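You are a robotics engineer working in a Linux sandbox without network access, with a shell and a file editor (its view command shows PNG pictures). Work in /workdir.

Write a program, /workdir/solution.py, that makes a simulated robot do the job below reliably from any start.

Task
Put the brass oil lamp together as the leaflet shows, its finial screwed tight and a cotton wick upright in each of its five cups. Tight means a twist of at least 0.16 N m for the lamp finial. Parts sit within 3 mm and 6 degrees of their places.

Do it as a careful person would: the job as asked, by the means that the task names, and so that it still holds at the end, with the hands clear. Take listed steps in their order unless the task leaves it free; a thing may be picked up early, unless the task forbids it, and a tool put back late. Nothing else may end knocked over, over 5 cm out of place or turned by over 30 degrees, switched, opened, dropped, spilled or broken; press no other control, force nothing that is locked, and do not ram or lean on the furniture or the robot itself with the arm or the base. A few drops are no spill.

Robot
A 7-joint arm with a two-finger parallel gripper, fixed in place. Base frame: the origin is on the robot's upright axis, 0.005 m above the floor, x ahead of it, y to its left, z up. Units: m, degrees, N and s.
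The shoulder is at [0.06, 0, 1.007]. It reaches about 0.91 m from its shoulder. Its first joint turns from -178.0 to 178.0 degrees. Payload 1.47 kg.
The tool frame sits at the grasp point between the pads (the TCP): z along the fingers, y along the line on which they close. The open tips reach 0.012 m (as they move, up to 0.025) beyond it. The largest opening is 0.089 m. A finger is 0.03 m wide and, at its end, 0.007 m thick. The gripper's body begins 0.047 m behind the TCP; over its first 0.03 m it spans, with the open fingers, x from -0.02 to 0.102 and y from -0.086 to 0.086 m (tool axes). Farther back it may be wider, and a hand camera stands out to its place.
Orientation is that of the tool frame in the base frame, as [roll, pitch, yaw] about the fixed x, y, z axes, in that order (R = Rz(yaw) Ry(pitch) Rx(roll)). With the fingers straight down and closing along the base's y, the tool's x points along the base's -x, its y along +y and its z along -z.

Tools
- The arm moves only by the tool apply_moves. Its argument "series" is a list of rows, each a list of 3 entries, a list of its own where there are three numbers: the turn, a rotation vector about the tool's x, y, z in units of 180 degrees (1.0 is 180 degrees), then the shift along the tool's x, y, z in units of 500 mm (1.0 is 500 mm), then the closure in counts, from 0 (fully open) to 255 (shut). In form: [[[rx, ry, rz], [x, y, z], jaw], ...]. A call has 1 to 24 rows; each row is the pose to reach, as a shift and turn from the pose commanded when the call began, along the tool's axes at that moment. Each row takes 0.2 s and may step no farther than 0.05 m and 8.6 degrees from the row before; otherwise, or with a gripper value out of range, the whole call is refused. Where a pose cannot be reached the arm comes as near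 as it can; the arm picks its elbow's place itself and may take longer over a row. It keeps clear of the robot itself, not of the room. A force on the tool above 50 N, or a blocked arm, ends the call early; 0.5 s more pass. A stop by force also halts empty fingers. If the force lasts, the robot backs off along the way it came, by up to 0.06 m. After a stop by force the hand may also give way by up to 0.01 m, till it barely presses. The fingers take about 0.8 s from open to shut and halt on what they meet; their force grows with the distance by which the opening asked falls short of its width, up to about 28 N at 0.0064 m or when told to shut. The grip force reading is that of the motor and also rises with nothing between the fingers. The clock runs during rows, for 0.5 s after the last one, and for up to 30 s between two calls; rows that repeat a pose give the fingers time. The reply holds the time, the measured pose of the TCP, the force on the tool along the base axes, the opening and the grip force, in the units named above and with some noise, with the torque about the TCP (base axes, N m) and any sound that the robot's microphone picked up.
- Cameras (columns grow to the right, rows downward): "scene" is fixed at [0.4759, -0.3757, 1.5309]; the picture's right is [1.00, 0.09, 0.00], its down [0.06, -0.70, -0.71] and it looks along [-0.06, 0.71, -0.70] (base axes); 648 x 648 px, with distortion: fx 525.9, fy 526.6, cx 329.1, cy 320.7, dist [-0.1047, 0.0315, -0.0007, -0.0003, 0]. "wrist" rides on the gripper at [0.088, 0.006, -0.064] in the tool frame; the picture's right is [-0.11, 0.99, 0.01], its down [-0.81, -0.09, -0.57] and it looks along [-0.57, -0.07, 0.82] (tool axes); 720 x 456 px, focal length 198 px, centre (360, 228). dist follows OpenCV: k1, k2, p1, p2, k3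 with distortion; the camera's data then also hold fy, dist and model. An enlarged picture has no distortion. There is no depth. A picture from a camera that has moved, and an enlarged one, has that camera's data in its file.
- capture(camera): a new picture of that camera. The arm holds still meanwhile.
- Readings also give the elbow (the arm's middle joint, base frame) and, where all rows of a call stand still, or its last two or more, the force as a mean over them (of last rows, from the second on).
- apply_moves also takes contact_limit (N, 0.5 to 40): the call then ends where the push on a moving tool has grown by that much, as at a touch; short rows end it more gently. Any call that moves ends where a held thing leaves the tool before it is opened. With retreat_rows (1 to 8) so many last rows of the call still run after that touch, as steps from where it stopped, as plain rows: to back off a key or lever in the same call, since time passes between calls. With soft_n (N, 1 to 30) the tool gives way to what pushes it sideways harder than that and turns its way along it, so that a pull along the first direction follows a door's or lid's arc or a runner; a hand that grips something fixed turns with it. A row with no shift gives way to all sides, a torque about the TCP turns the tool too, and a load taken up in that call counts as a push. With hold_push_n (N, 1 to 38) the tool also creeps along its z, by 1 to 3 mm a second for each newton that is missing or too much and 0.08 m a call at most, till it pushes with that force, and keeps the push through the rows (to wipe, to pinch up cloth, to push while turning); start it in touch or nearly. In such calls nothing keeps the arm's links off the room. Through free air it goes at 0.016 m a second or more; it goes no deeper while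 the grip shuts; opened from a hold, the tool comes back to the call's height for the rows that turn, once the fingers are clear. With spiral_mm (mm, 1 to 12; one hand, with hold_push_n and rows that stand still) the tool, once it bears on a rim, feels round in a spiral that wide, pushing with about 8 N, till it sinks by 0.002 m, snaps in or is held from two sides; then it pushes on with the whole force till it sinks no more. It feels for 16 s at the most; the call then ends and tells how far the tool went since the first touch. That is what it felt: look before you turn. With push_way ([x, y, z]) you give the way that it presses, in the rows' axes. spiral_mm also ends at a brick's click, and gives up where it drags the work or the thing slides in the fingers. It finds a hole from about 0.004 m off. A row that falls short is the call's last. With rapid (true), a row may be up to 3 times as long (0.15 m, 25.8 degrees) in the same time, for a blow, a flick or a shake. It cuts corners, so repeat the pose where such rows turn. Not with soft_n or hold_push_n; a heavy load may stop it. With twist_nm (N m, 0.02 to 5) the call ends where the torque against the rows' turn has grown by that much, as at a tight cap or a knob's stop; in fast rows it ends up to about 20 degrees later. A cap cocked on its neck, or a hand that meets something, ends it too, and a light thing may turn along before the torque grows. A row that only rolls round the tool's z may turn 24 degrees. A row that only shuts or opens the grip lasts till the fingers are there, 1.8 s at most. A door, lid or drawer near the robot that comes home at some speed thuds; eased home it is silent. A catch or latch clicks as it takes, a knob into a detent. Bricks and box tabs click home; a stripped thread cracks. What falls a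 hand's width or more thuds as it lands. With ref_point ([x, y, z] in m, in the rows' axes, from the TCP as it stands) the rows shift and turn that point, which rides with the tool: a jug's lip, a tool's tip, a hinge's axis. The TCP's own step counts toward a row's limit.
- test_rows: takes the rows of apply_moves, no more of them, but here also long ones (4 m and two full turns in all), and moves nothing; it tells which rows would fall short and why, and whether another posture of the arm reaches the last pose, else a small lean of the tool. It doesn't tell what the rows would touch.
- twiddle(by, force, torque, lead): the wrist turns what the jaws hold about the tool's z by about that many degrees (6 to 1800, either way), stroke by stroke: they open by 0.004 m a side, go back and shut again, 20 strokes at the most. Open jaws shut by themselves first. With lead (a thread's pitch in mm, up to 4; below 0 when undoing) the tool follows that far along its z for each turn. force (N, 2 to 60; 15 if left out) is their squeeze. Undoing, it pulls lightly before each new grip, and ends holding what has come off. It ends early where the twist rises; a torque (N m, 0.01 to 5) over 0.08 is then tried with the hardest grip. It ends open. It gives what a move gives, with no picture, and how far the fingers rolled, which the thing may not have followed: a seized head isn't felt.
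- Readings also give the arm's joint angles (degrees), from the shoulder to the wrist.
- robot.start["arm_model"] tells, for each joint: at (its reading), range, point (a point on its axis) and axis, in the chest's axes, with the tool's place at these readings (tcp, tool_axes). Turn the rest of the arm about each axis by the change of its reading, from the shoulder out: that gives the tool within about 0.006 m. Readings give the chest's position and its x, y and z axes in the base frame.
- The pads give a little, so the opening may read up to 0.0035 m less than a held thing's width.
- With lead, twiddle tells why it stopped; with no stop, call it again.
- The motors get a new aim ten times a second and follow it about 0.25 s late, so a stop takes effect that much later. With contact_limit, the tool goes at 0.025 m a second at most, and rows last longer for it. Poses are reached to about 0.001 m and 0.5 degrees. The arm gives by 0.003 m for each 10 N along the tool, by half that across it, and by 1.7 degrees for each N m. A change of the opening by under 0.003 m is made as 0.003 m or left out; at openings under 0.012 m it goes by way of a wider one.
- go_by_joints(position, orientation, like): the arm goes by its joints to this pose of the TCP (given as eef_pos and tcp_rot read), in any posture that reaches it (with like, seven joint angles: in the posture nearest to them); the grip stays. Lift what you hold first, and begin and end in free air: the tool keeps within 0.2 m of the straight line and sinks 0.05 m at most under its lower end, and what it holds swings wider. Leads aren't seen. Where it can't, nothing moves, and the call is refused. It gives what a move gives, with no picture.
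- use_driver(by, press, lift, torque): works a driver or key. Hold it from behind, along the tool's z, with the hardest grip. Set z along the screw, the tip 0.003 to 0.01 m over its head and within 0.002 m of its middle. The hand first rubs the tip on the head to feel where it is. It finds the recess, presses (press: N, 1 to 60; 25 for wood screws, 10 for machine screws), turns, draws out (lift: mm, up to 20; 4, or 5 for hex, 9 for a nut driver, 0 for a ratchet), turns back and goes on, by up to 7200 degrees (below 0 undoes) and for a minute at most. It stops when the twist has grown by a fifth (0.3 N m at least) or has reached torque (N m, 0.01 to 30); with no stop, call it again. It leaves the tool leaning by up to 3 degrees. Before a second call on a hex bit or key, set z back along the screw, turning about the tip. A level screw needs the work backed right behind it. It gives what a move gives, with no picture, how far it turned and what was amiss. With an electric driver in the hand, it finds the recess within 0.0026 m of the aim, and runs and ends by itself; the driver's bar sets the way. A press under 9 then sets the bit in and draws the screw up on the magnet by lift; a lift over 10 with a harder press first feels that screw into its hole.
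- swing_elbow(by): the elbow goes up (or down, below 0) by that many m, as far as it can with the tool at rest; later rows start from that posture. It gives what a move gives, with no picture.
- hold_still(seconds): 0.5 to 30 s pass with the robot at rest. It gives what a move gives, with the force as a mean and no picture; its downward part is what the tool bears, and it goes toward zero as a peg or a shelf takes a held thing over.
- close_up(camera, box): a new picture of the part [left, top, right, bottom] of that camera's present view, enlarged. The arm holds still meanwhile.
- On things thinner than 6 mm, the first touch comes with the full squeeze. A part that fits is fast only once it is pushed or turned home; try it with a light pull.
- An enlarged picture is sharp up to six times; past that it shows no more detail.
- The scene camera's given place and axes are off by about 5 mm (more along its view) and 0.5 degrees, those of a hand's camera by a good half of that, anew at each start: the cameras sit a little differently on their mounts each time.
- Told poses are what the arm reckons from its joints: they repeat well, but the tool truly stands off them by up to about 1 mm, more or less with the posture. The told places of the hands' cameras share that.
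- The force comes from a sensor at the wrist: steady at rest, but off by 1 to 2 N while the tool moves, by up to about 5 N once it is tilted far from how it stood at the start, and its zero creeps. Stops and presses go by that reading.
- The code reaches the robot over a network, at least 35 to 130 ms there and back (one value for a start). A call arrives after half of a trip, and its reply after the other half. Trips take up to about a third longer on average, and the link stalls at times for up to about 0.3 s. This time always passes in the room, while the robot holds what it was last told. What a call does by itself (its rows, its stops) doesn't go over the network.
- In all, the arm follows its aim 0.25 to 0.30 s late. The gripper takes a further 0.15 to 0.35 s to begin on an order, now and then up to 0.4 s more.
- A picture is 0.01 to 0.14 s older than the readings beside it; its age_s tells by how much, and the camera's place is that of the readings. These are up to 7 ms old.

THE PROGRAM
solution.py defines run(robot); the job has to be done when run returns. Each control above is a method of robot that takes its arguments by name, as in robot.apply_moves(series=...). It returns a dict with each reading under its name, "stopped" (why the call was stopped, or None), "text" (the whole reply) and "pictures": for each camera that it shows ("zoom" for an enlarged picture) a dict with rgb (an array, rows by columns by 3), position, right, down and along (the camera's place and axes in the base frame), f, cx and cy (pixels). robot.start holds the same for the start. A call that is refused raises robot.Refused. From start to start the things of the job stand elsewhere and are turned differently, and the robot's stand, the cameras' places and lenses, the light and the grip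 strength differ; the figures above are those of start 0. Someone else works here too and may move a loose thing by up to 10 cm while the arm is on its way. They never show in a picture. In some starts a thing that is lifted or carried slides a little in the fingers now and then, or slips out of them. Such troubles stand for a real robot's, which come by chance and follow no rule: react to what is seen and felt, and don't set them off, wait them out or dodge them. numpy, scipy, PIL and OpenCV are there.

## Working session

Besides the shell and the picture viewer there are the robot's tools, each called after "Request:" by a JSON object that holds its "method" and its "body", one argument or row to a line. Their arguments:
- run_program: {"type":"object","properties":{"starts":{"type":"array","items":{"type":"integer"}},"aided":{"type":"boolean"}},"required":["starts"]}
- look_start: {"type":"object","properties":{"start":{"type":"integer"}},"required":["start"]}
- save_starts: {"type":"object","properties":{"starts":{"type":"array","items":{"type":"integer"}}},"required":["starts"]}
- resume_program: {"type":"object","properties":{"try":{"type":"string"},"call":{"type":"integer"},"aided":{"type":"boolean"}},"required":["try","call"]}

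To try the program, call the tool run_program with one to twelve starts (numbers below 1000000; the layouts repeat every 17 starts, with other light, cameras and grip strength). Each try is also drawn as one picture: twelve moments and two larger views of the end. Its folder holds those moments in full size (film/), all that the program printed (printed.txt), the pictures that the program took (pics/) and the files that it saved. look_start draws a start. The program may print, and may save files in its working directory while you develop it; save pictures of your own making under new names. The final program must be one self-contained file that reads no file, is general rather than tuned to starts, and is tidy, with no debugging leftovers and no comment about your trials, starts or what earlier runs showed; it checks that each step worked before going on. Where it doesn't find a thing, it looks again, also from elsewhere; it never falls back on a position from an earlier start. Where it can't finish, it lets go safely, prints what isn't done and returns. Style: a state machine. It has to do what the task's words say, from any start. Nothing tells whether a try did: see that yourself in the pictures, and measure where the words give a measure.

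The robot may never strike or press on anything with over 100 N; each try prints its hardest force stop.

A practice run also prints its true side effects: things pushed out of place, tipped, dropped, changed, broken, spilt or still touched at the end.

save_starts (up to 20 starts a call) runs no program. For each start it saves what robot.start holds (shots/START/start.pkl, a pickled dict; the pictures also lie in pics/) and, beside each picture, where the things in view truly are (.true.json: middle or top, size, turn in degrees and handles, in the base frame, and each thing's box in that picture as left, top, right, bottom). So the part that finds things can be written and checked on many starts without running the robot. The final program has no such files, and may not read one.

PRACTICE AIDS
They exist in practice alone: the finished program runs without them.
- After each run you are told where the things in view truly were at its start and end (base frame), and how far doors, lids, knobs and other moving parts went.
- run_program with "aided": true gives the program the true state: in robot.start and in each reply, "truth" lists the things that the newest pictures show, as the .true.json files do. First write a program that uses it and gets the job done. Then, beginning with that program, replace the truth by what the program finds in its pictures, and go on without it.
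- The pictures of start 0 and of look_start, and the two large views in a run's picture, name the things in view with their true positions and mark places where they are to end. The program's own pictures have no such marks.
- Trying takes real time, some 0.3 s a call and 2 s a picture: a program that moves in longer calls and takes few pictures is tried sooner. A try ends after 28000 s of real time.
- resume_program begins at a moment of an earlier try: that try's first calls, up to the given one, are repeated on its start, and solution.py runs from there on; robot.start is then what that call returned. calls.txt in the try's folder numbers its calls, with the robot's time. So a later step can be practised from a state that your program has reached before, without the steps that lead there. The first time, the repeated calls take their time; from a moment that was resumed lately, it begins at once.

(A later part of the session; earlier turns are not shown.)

View /workdir/my/m0.png

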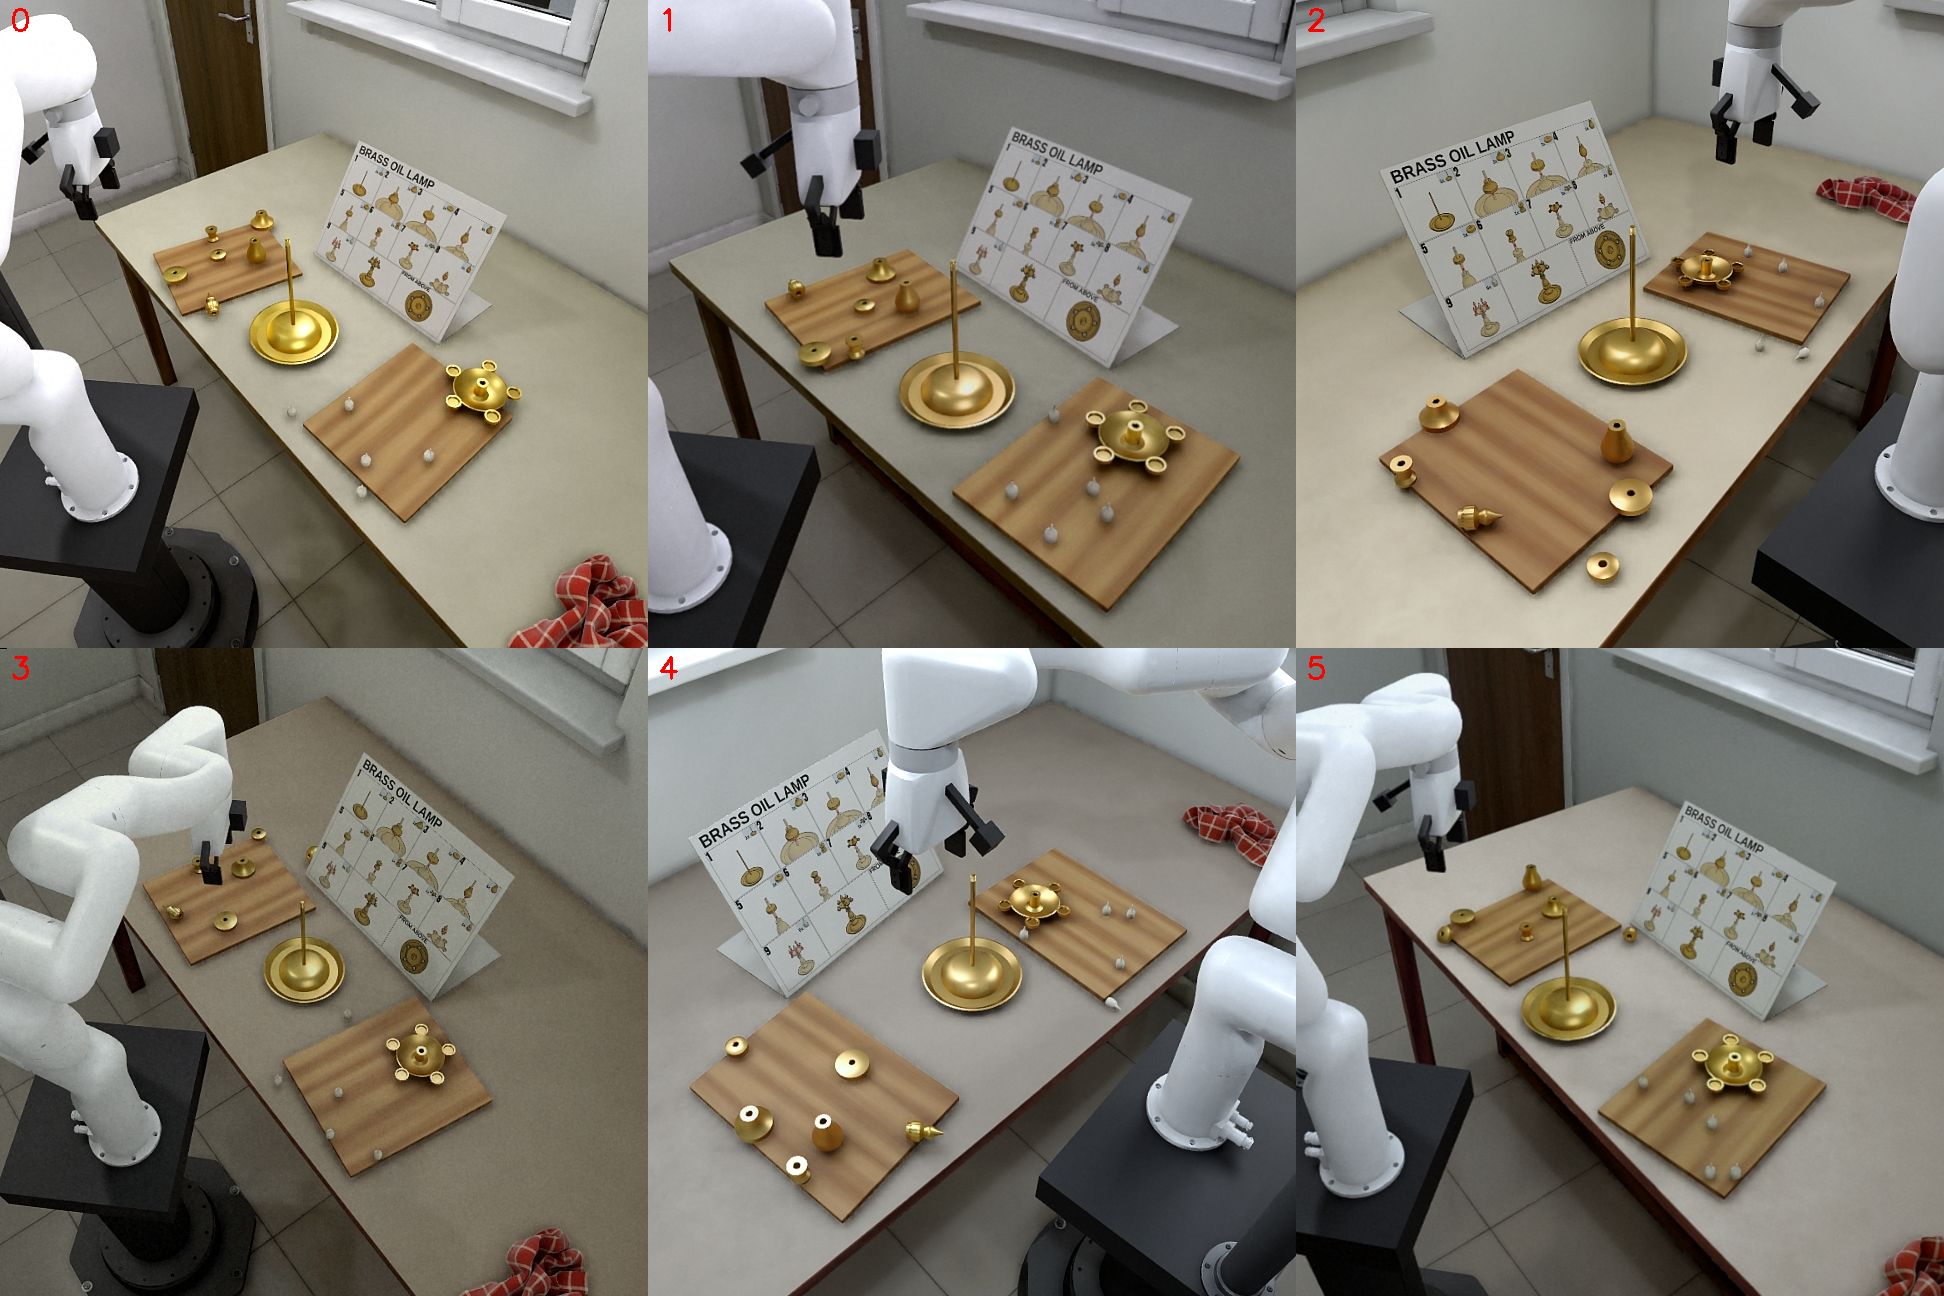

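View /workdir/my/m1.png

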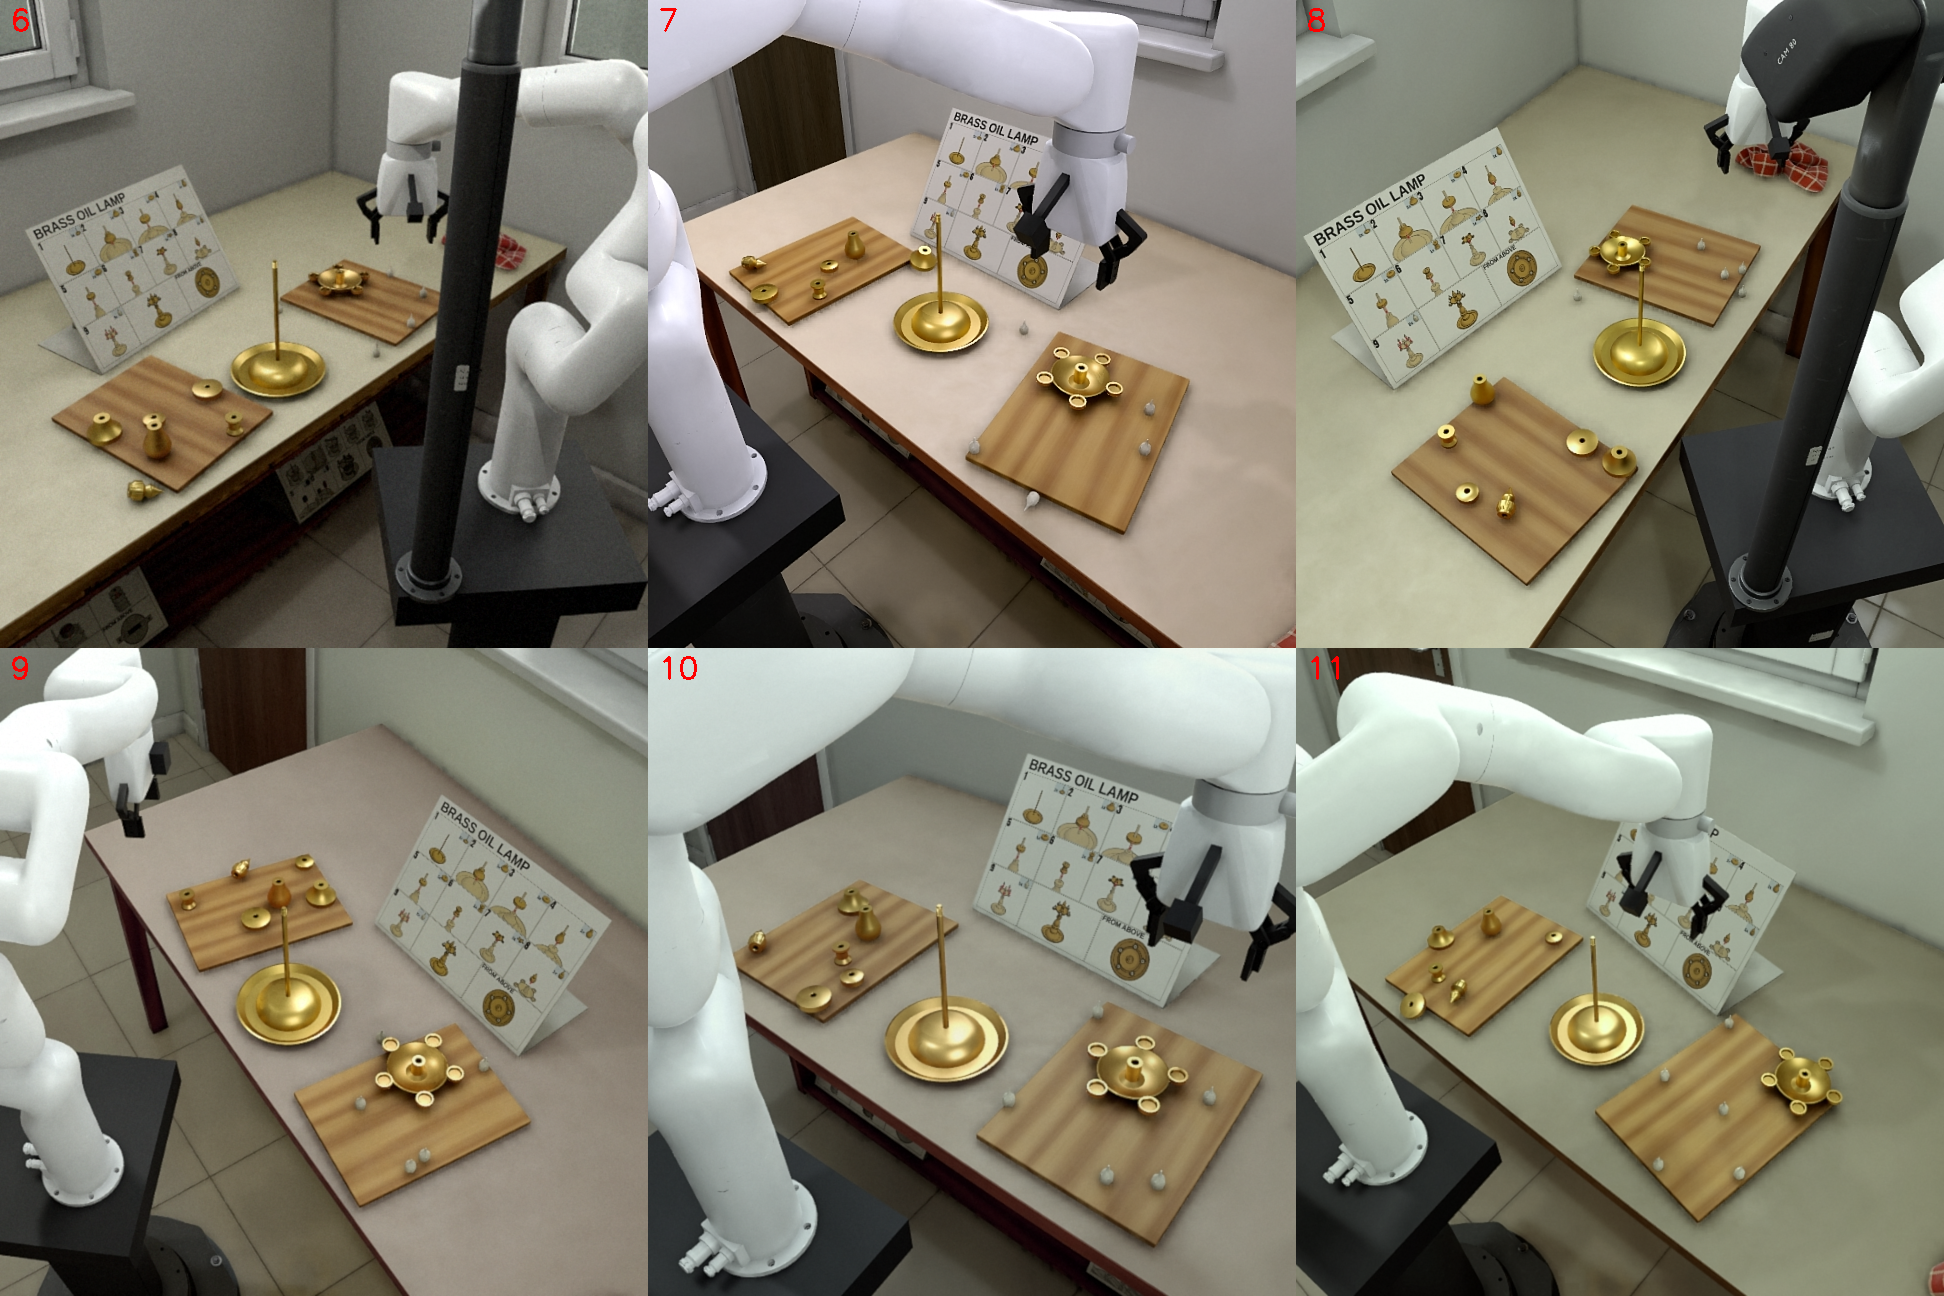

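View /workdir/my/m2.png

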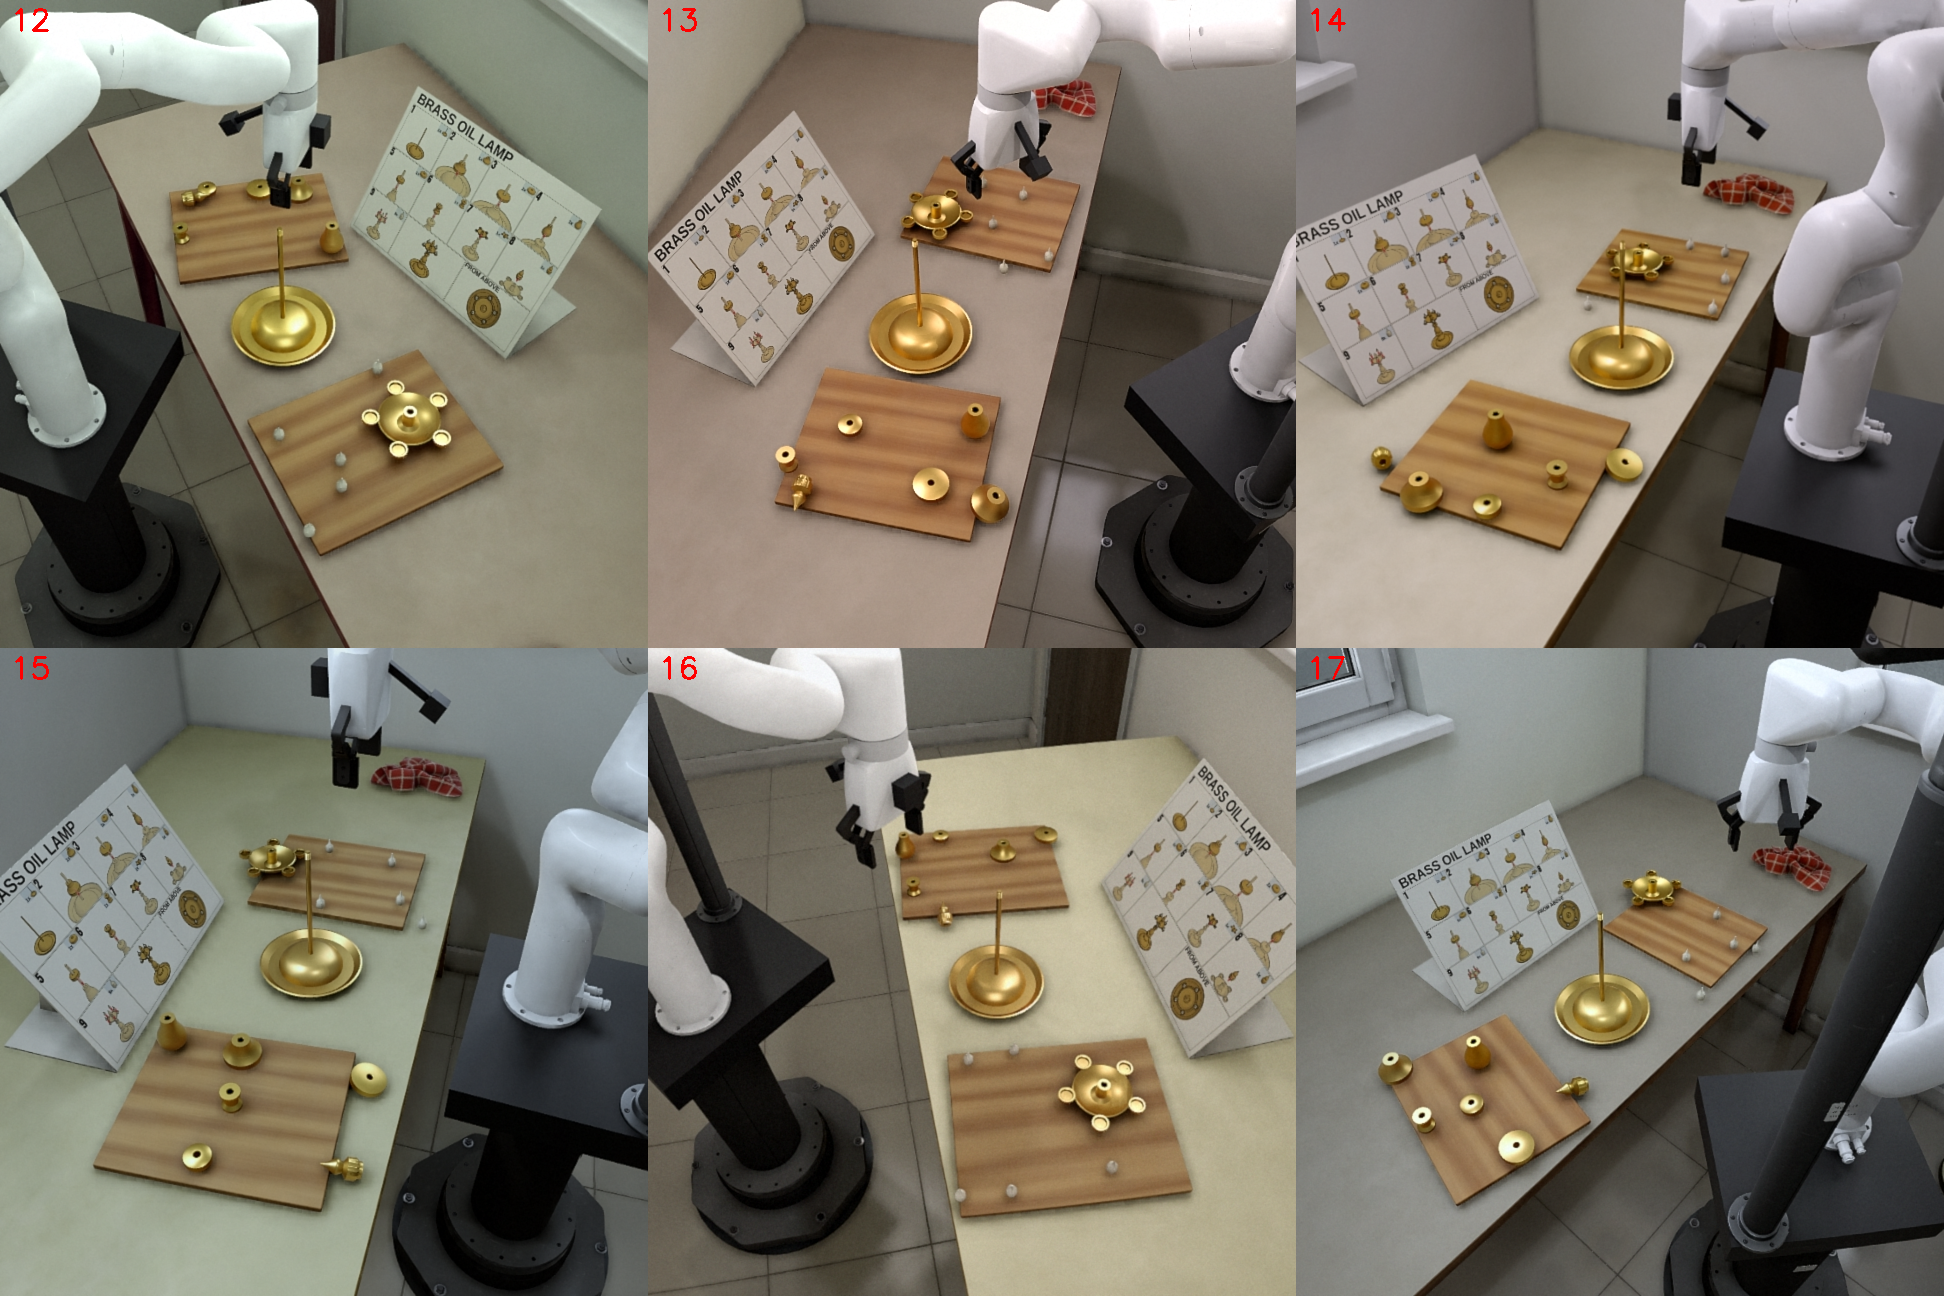

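```bash
cd /workdir; python3 -c "
import json,numpy as np
for s in range(17):
    T=json.load(open(f'/workdir/shots/{s}/pics/000_scene.true.json'))['things']
    print(s,len(T),'rmax',max(round(np.hypot(t['centre'][0]-.06,t['centre'][1]),3) for t in T),'rmin',min(round(np.hypot(t['centre'][0]-.06,t['centre'][1]),3) for t in T))
    for t in T:
        if t['tilt']>0 and 'finial' not in t['name']: print('  ',t['name'],t['centre'],t['size'],t['yaw'],t['tilt'],t['foot_top_z'])
"; grep -v -E "^[0-9]" my/all.txt | sed 's/\[.*//' | sort | uniq -c; sed -n 1,48p my/all.txt
```

```text
0 14 rmax 0.767 rmin 0.345
1 14 rmax 0.666 rmin 0.404
2 15 rmax 0.691 rmin 0.265
   cotton wick [0.302, -0.107, 0.748] [0.014, 0.014, 0.027] -166.0 98 [0.738, 0.758]
3 15 rmax 0.736 rmin 0.282
   lamp vase [0.333, 0.679, 0.765] [0.041, 0.041, 0.051] 148.0 107 [0.73, 0.8]
4 16 rmax 0.693 rmin 0.208
   cotton wick [0.247, -0.091, 0.743] [0.015, 0.015, 0.027] 84.0 90 [0.734, 0.752]
5 14 rmax 0.773 rmin 0.452
   narrow lamp collar [0.001, 0.562, 0.759] [0.036, 0.036, 0.015] -151.0 47 [0.737, 0.781]
6 14 rmax 0.7 rmin 0.421
7 14 rmax 0.614 rmin 0.347
   lamp bell [0.616, 0.176, 0.763] [0.054, 0.054, 0.033] -7.0 15 [0.739, 0.786]
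   cotton wick [0.322, -0.322, 0.746] [0.015, 0.015, 0.028] -77.0 98 [0.734, 0.759]
8 14 rmax 0.603 rmin 0.332
9 14 rmax 0.767 rmin 0.445
10 14 rmax 0.624 rmin 0.327
11 16 rmax 0.667 rmin 0.279
   wide lamp collar [0.278, 0.174, 0.75] [0.049, 0.049, 0.014] 76.0 25 [0.731, 0.769]
12 16 rmax 0.743 rmin 0.347
13 15 rmax 0.868 rmin 0.432
   lamp bell [0.097, 0.531, 0.771] [0.057, 0.057, 0.035] -140.0 16 [0.745, 0.796]
14 14 rmax 0.665 rmin 0.316
   wide lamp collar [0.322, 0.176, 0.745] [0.054, 0.054, 0.015] 163.0 15 [0.729, 0.761]
15 14 rmax 0.564 rmin 0.248
   wide lamp collar [0.269, 0.238, 0.745] [0.05, 0.05, 0.014] -36.0 15 [0.729, 0.76]
16 14 rmax 0.76 rmin 0.446
    100    cotton wick 
     20    lamp bell 
     20    lamp finial 
     20    lamp foot 
     20    lamp neck 
     20    lamp oil dish 
      9    lamp stem board 
     20    lamp vase 
     14    lamp wick board 
     20    narrow lamp collar 
      8    oil lamp leaflet 
     20    wide lamp collar 
0
   lamp foot [0.335, 0.377, 0.858] [0.186, 0.186, 0.246] 128.0 0 [0.735, 0.981]
   lamp bell [0.203, 0.754, 0.764] [0.06, 0.06, 0.037] 105.0 0 [0.746, 0.783]
   wide lamp collar [0.038, 0.526, 0.754] [0.056, 0.056, 0.016] 144.0 0 [0.746, 0.762]
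   lamp vase [0.216, 0.605, 0.776] [0.047, 0.047, 0.059] -37.0 0 [0.746, 0.805]
   narrow lamp collar [0.121, 0.606, 0.754] [0.039, 0.039, 0.016] 122.0 0 [0.746, 0.762]
   lamp neck [0.089, 0.68, 0.762] [0.03, 0.03, 0.032] 131.0 0 [0.746, 0.778]
   lamp oil dish [0.702, 0.242, 0.765] [0.145, 0.139, 0.039] -22.0 0 [0.746, 0.785]
   cotton wick [0.459, 0.191, 0.762] [0.017, 0.017, 0.031] 155.0 0 [0.746, 0.777]
   cotton wick [0.356, 0.177, 0.75] [0.017, 0.017, 0.031] -58.0 0 [0.735, 0.766]
   cotton wick [0.599, 0.096, 0.762] [0.017, 0.017, 0.031] 81.0 0 [0.746, 0.777]
   cotton wick [0.489, 0.029, 0.75] [0.017, 0.017, 0.031] 115.0 0 [0.735, 0.766]
   cotton wick [0.494, 0.08, 0.762] [0.017, 0.017, 0.031] 155.0 0 [0.746, 0.777]
   lamp finial [0.145, 0.439, 0.755] [0.031, 0.031, 0.056] -76.0 76 [0.732, 0.777]
   lamp stem board [0.141, 0.59, 0.74] [0.247, 0.293, 0.011] -57.0 0 [0.735, 0.746]
1
   lamp foot [0.346, 0.354, 0.853] [0.177, 0.177, 0.235] 43.0 0 [0.736, 0.97]
   lamp bell [0.157, 0.659, 0.766] [0.058, 0.058, 0.035] 75.0 0 [0.748, 0.783]
   wide lamp collar [0.107, 0.401, 0.756] [0.054, 0.054, 0.015] -131.0 0 [0.748, 0.764]
   lamp vase [0.23, 0.555, 0.777] [0.045, 0.045, 0.057] 11.0 0 [0.748, 0.805]
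   narrow lamp collar [0.154, 0.543, 0.756] [0.037, 0.037, 0.015] -178.0 0 [0.748, 0.764]
   lamp neck [0.171, 0.418, 0.764] [0.029, 0.029, 0.031] -47.0 0 [0.748, 0.779]
   lamp oil dish [0.605, 0.265, 0.767] [0.138, 0.133, 0.037] -10.0 0 [0.748, 0.785]
   cotton wick [0.494, 0.297, 0.763] [0.016, 0.016, 0.03] 100.0 0 [0.748, 0.778]
   cotton wick [0.496, 0.09, 0.763] [0.016, 0.016, 0.03] 82.0 0 [0.748, 0.778]
   cotton wick [0.563, 0.128, 0.763] [0.016, 0.016, 0.03] 35.0 0 [0.748, 0.778]
   cotton wick [0.444, 0.153, 0.763] [0.016, 0.016, 0.03] -91.0 0 [0.748, 0.778]
   cotton wick [0.547, 0.168, 0.763] [0.016, 0.016, 0.03] -95.0 0 [0.748, 0.778]
   lamp finial [0.009, 0.585, 0.763] [0.03, 0.03, 0.054] 126.0 90 [0.748, 0.778]
   lamp stem board [0.158, 0.575, 0.742] [0.247, 0.317, 0.013] -46.0 0 [0.736, 0.748]
2
   lamp foot [0.492, 0.051, 0.847] [0.159, 0.159, 0.211] -136.0 0 [0.742, 0.953]
   lamp bell [0.579, 0.328, 0.769] [0.052, 0.052, 0.031] -169.0 0 [0.754, 0.785]
   wide lamp collar [0.305, 0.263, 0.761] [0.048, 0.048, 0.014] -169.0 0 [0.754, 0.768]
   lamp vase [0.365, 0.221, 0.779] [0.041, 0.041, 0.051] -171.0 0 [0.754, 0.805]
   narrow lamp collar [0.27, 0.347, 0.749] [0.033, 0.033, 0.014] -174.0 0 [0.742, 0.756]
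   lamp neck [0.524, 0.418, 0.768] [0.026, 0.026, 0.028] -13.0 0 [0.754, 0.781]
   lamp oil dish [0.531, -0.175, 0.77] [0.124, 0.12, 0.033] -4.0 0 [0.754, 0.787]
   cotton wick [0.359, -0.085, 0.755] [0.014, 0.014, 0.027] -46.0 0 [0.742, 0.769]
   cotton wick [0.343, -0.229, 0.767] [0.014, 0.014, 0.027] -44.0 0 [0.754, 0.781]
   cotton wick [0.444, -0.283, 0.767] [0.014, 0.014, 0.027] 168.0 0 [0.754, 0.781]
   cotton wick [0.302, -0.107, 0.748] [0.014, 0.014, 0.027] -166.0 98 [0.738, 0.758]
   cotton wick [0.517, -0.286, 0.767] [0.014, 0.014, 0.027] 30.0 0 [0.754, 0.781]
   lamp finial [0.404, 0.398, 0.767] [0.027, 0.027, 0.048] -133.0 90 [0.754, 0.781]
   lamp wick board [0.471, -0.223, 0.748] [0.231, 0.28, 0.012] -81.0 0 [0.742, 0.754]
   oil lamp leaflet [0.751, 0.018, 0.869] [0.403, 0.185, 0.255] -92.0 0 [0.742, 0.996]
3
   lamp foot [0.335, 0.369, 0.854] [0.161, 0.161, 0.213] 31.0 0 [0.748, 0.961]
```

```bash
cd /workdir; cat > solution.py <<'E'
import numpy as np, pickle, time, os, sys
def run(robot):
    s=robot.start
    print([k for k in s], os.getcwd(), dir(robot))
    print(s['truth'])
    r=robot.close_up(camera='scene',box=[305,135,515,345])
    print(r['text'],{k:(v if k!='rgb' else v.shape) for k,v in r['pictures']['zoom'].items()}, list(r), list(r['pictures']))
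    print(r['truth'])
    for b in ([320,140,428,248],[400,170,508,278],[310,210,418,318],[380,240,488,348],[155,205,275,325],[235,230,355,370],[430,340,538,448],[340,410,448,518]):
        robot.close_up(camera='scene',box=b)
    for b in ([390,190,430,230],[430,120,580,260],[360,330,420,380]):
        r=robot.close_up(camera='wrist',box=b)
        print(r['text'],{k:(v if k!='rgb' else v.shape) for k,v in r['pictures']['zoom'].items()})
E
```

```text
(no output)
```

Request:
{"method": "run_program", "body": {
  "starts": [0],
  "aided": true
}}

```text
start 0: the program ran to its end; ended at 1 s after 12 calls; force stops 0; side effects: none; picture: runs/002_start0/film.png
truly, at the start (base frame, m): lamp foot middle [0.335, 0.377, 0.858], turned 128.0 degrees; lamp bell middle [0.203, 0.754, 0.764], turned 105.0 degrees; wide lamp collar middle [0.038, 0.526, 0.754], turned 144.0 degrees; lamp vase middle [0.216, 0.605, 0.776], turned -37.0 degrees; narrow lamp collar middle [0.121, 0.606, 0.754], turned 122.0 degrees; lamp neck middle [0.089, 0.68, 0.762], turned 131.0 degrees; lamp oil dish middle [0.702, 0.242, 0.765], turned -22.0 degrees; cotton wick middle [0.459, 0.191, 0.762], turned 155.0 degrees; cotton wick middle [0.356, 0.177, 0.75], turned -58.0 degrees; cotton wick middle [0.599, 0.096, 0.762], turned 81.0 degrees; cotton wick middle [0.489, 0.029, 0.75], turned 115.0 degrees; cotton wick middle [0.494, 0.08, 0.762], turned 155.0 degrees; lamp finial middle [0.145, 0.439, 0.755], turned -76.0 degrees; lamp stem board middle [0.141, 0.59, 0.74], turned -57.0 degrees
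truly, at the end (base frame, m): lamp foot middle [0.335, 0.377, 0.858], turned 128.0 degrees; lamp bell middle [0.203, 0.754, 0.764], turned 105.0 degrees; wide lamp collar middle [0.038, 0.526, 0.754], turned 144.0 degrees; lamp vase middle [0.216, 0.605, 0.776], turned -37.0 degrees; narrow lamp collar middle [0.121, 0.606, 0.754], turned 122.0 degrees; lamp neck middle [0.089, 0.68, 0.762], turned 131.0 degrees; lamp oil dish middle [0.702, 0.242, 0.765], turned -22.0 degrees; cotton wick middle [0.459, 0.191, 0.762], turned 155.0 degrees; cotton wick middle [0.356, 0.177, 0.75], turned -58.0 degrees; cotton wick middle [0.599, 0.096, 0.762], turned 81.0 degrees; cotton wick middle [0.489, 0.029, 0.75], turned 115.0 degrees; cotton wick middle [0.494, 0.08, 0.762], turned 155.0 degrees; lamp finial middle [0.145, 0.439, 0.755], turned -76.0 degrees; lamp stem board middle [0.141, 0.59, 0.74], turned -57.0 degrees
e': 'lamp vase', 'centre': [0.216, 0.605, 0.776], 'size': [0.047, 0.047, 0.059], 'yaw': -37.0, 'tilt': 0, 'foot_top_z': [0.746, 0.805]}, {'name': 'narrow lamp collar', 'centre': [0.121, 0.606, 0.754], 'size': [0.039, 0.039, 0.016], 'yaw': 122.0, 'tilt': 0, 'foot_top_z': [0.746, 0.762]}, {'name': 'lamp neck', 'centre': [0.089, 0.68, 0.762], 'size': [0.03, 0.03, 0.032], 'yaw': 131.0, 'tilt': 0, 'foot_top_z': [0.746, 0.778]}, {'name': 'lamp oil dish', 'centre': [0.702, 0.242, 0.765], 'size': [0.145, 0.139, 0.039], 'yaw': -22.0, 'tilt': 0, 'foot_top_z': [0.746, 0.785]}, {'name': 'cotton wick', 'centre': [0.459, 0.191, 0.762], 'size': [0.017, 0.017, 0.031], 'yaw': 155.0, 'tilt': 0, 'foot_top_z': [0.746, 0.777]}, {'name': 'cotton wick', 'centre': [0.356, 0.177, 0.75], 'size': [0.017, 0.017, 0.031], 'yaw': -58.0, 'tilt': 0, 'foot_top_z': [0.735, 0.766]}, {'name':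 'cotton wick', 'centre': [0.599, 0.096, 0.762], 'size': [0.017, 0.017, 0.031], 'yaw': 81.0, 'tilt': 0, 'foot_top_z': [0.746, 0.777]}, {'name': 'cotton wick', 'centre': [0.489, 0.029, 0.75], 'size': [0.017, 0.017, 0.031], 'yaw': 115.0, 'tilt': 0, 'foot_top_z': [0.735, 0.766]}, {'name': 'cotton wick', 'centre': [0.494, 0.08, 0.762], 'size': [0.017, 0.017, 0.031], 'yaw': 155.0, 'tilt': 0, 'foot_top_z': [0.746, 0.777]}, {'name': 'lamp finial', 'centre': [0.145, 0.439, 0.755], 'size': [0.031, 0.031, 0.056], 'yaw': -76.0, 'tilt': 76, 'foot_top_z': [0.732, 0.777]}, {'name': 'lamp stem board', 'centre': [0.141, 0.59, 0.74], 'size': [0.247, 0.293, 0.011], 'yaw': -57.0, 'tilt': 0, 'foot_top_z': [0.735, 0.746]}]
11.40 times; it has an f, cx and cy of its own {'position': array([-0.0693,  0.3616,  1.13  ]), 'right': array([ 0.115 ,  0.9933, -0.0084]), 'down': array([ 0.8137, -0.0895,  0.5743]), 'along': array([ 0.5698, -0.0729, -0.8186]), 'f': 2257.7, 'cx': -210.0, 'cy': 433.2, 'age_s': 0.029, 'rgb': (456, 720, 3)}
3.26 times; it has an f, cx and cy of its own {'position': array([-0.0693,  0.3616,  1.13  ]), 'right': array([ 0.115 ,  0.9933, -0.0084]), 'down': array([ 0.8138, -0.0894,  0.5743]), 'along': array([ 0.5698, -0.0729, -0.8186]), 'f': 645.1, 'cx': -112.3, 'cy': 351.8, 'age_s': 0.039, 'rgb': (456, 720, 3)}
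9.12 times; it has an f, cx and cy of its own {'position': array([-0.0693,  0.3616,  1.13  ]), 'right': array([ 0.115 ,  0.9933, -0.0084]), 'down': array([ 0.8137, -0.0895,  0.5743]), 'along': array([ 0.5698, -0.0729, -0.8186]), 'f': 1806.2, 'cx': 86.4, 'cy': -930.2, 'age_s': 0.025, 'rgb': (456, 720, 3)}
```

```bash
cd /workdir; ls runs/002_start0 runs/002_start0/*/; head -c 1200 runs/002_start0/printed.txt; echo; cat runs/002_start0/calls.txt; cat > my/mont.py <<'E'
import sys,cv2,numpy as np
def mont(ims,cols,scale=1.0):
    ims=[cv2.imread(i) if isinstance(i,str) else i for i in ims]
    ims=[cv2.resize(i,None,fx=scale,fy=scale,interpolation=cv2.INTER_AREA) if scale!=1 else i for i in ims]
    h=max(i.shape[0] for i in ims);w=max(i.shape[1] for i in ims)
    rows=(len(ims)+cols-1)//cols
    o=np.zeros((rows*h,cols*w,3),np.uint8)
    for k,i in enumerate(ims):
        if i.ndim==2:i=cv2.cvtColor(i,cv2.COLOR_GRAY2BGR)
        o[k//cols*h:k//cols*h+i.shape[0],k%cols*w:k%cols*w+i.shape[1]]=i
    return o
if __name__=='__main__':
    cv2.imwrite(sys.argv[1],mont(sys.argv[4:],int(sys.argv[2]),float(sys.argv[3])))
E
python3 my/mont.py my/a.png 3 1 $(ls runs/002_start0/pics/*zoom*.png | head -6); python3 my/mont.py my/b.png 3 0.9 $(ls runs/002_start0/pics/*zoom*.png | tail -6)
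```

```text
runs/002_start0:
calls.txt
film
film.png
pics
printed.txt
solution.py

runs/002_start0/film/:
00_0s.png
01_0s.png
02_0s.png
03_0s.png
04_0s.png
05_0s.png
06_1s.png
07_1s.png
08_1s.png
09_1s.png
10_1s.png
11_1s.png

runs/002_start0/pics/:
000_scene.json
000_scene.png
000_wrist.json
000_wrist.png
001_zoom.json
001_zoom.png
002_zoom.json
002_zoom.png
003_zoom.json
003_zoom.png
004_zoom.json
004_zoom.png
005_zoom.json
005_zoom.png
006_zoom.json
006_zoom.png
007_zoom.json
007_zoom.png
008_zoom.json
008_zoom.png
009_zoom.json
009_zoom.png
010_zoom.json
010_zoom.png
011_zoom.json
011_zoom.png
012_zoom.json
012_zoom.png
['stopped', 'text', 'time', 'eef_pos', 'tcp_rot', 'contact_force', 'moment', 'opening', 'grip_force', 'joint angles', 'elbow', 'chest position', 'chest axes', 'truth', 'pictures', 'arm_model'] /workdir/runs/002_start0 ['Refused', '__class__', '__copy__', '__deepcopy__', '__delattr__', '__dict__', '__dir__', '__doc__', '__eq__', '__firstlineno__', '__format__', '__ge__', '__getattr__', '__getattribute__', '__getstate__', '__gt__', '__hash__', '__init__', '__init_subclass__', '__le__', '__lt__', '__module__', '__ne__', '__new__', '__reduce__', '__reduce_ex__', '__repr__', '__setattr__', '__sizeof__', '__static_attributes__', '__str__', '__subclasshook__', '__weakref__', '_answer', '_n', 'start']
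[{'name': 'lamp foot', 'centre': [0.335, 0.377, 0.858], 'size': [0.186, 0.186, 0.246], 'yaw': 128.0, 'tilt': 0, 'foot_top_z': [0.735, 0.981]}, {'name': 'lamp bell', 'centre': [0.203, 0.754, 0.764], 'size': [0.06, 0.06, 0.037], 'yaw': 105.0, 'tilt': 0, 'foot_top_z': [0.746, 0.783]}, {'name': 'wide lamp collar', 'centre': [0.038, 0.526, 0.754], 'size': [0.056, 0.056, 0.016], 'yaw': 144.0, 'tilt': 0, 'foot_top_z': [0.746, 0.762]}, {'name': 'lamp vase', 'centre': [0.216, 0.605, 0.776], 'size': [0
1 0.1 s close_up
2 0.2 s close_up
3 0.3 s close_up
4 0.4 s close_up
5 0.5 s close_up
6 0.7 s close_up
7 0.8 s close_up
8 0.9 s close_up
9 1.0 s close_up
10 1.2 s close_up
11 1.3 s close_up
12 1.4 s close_up
```

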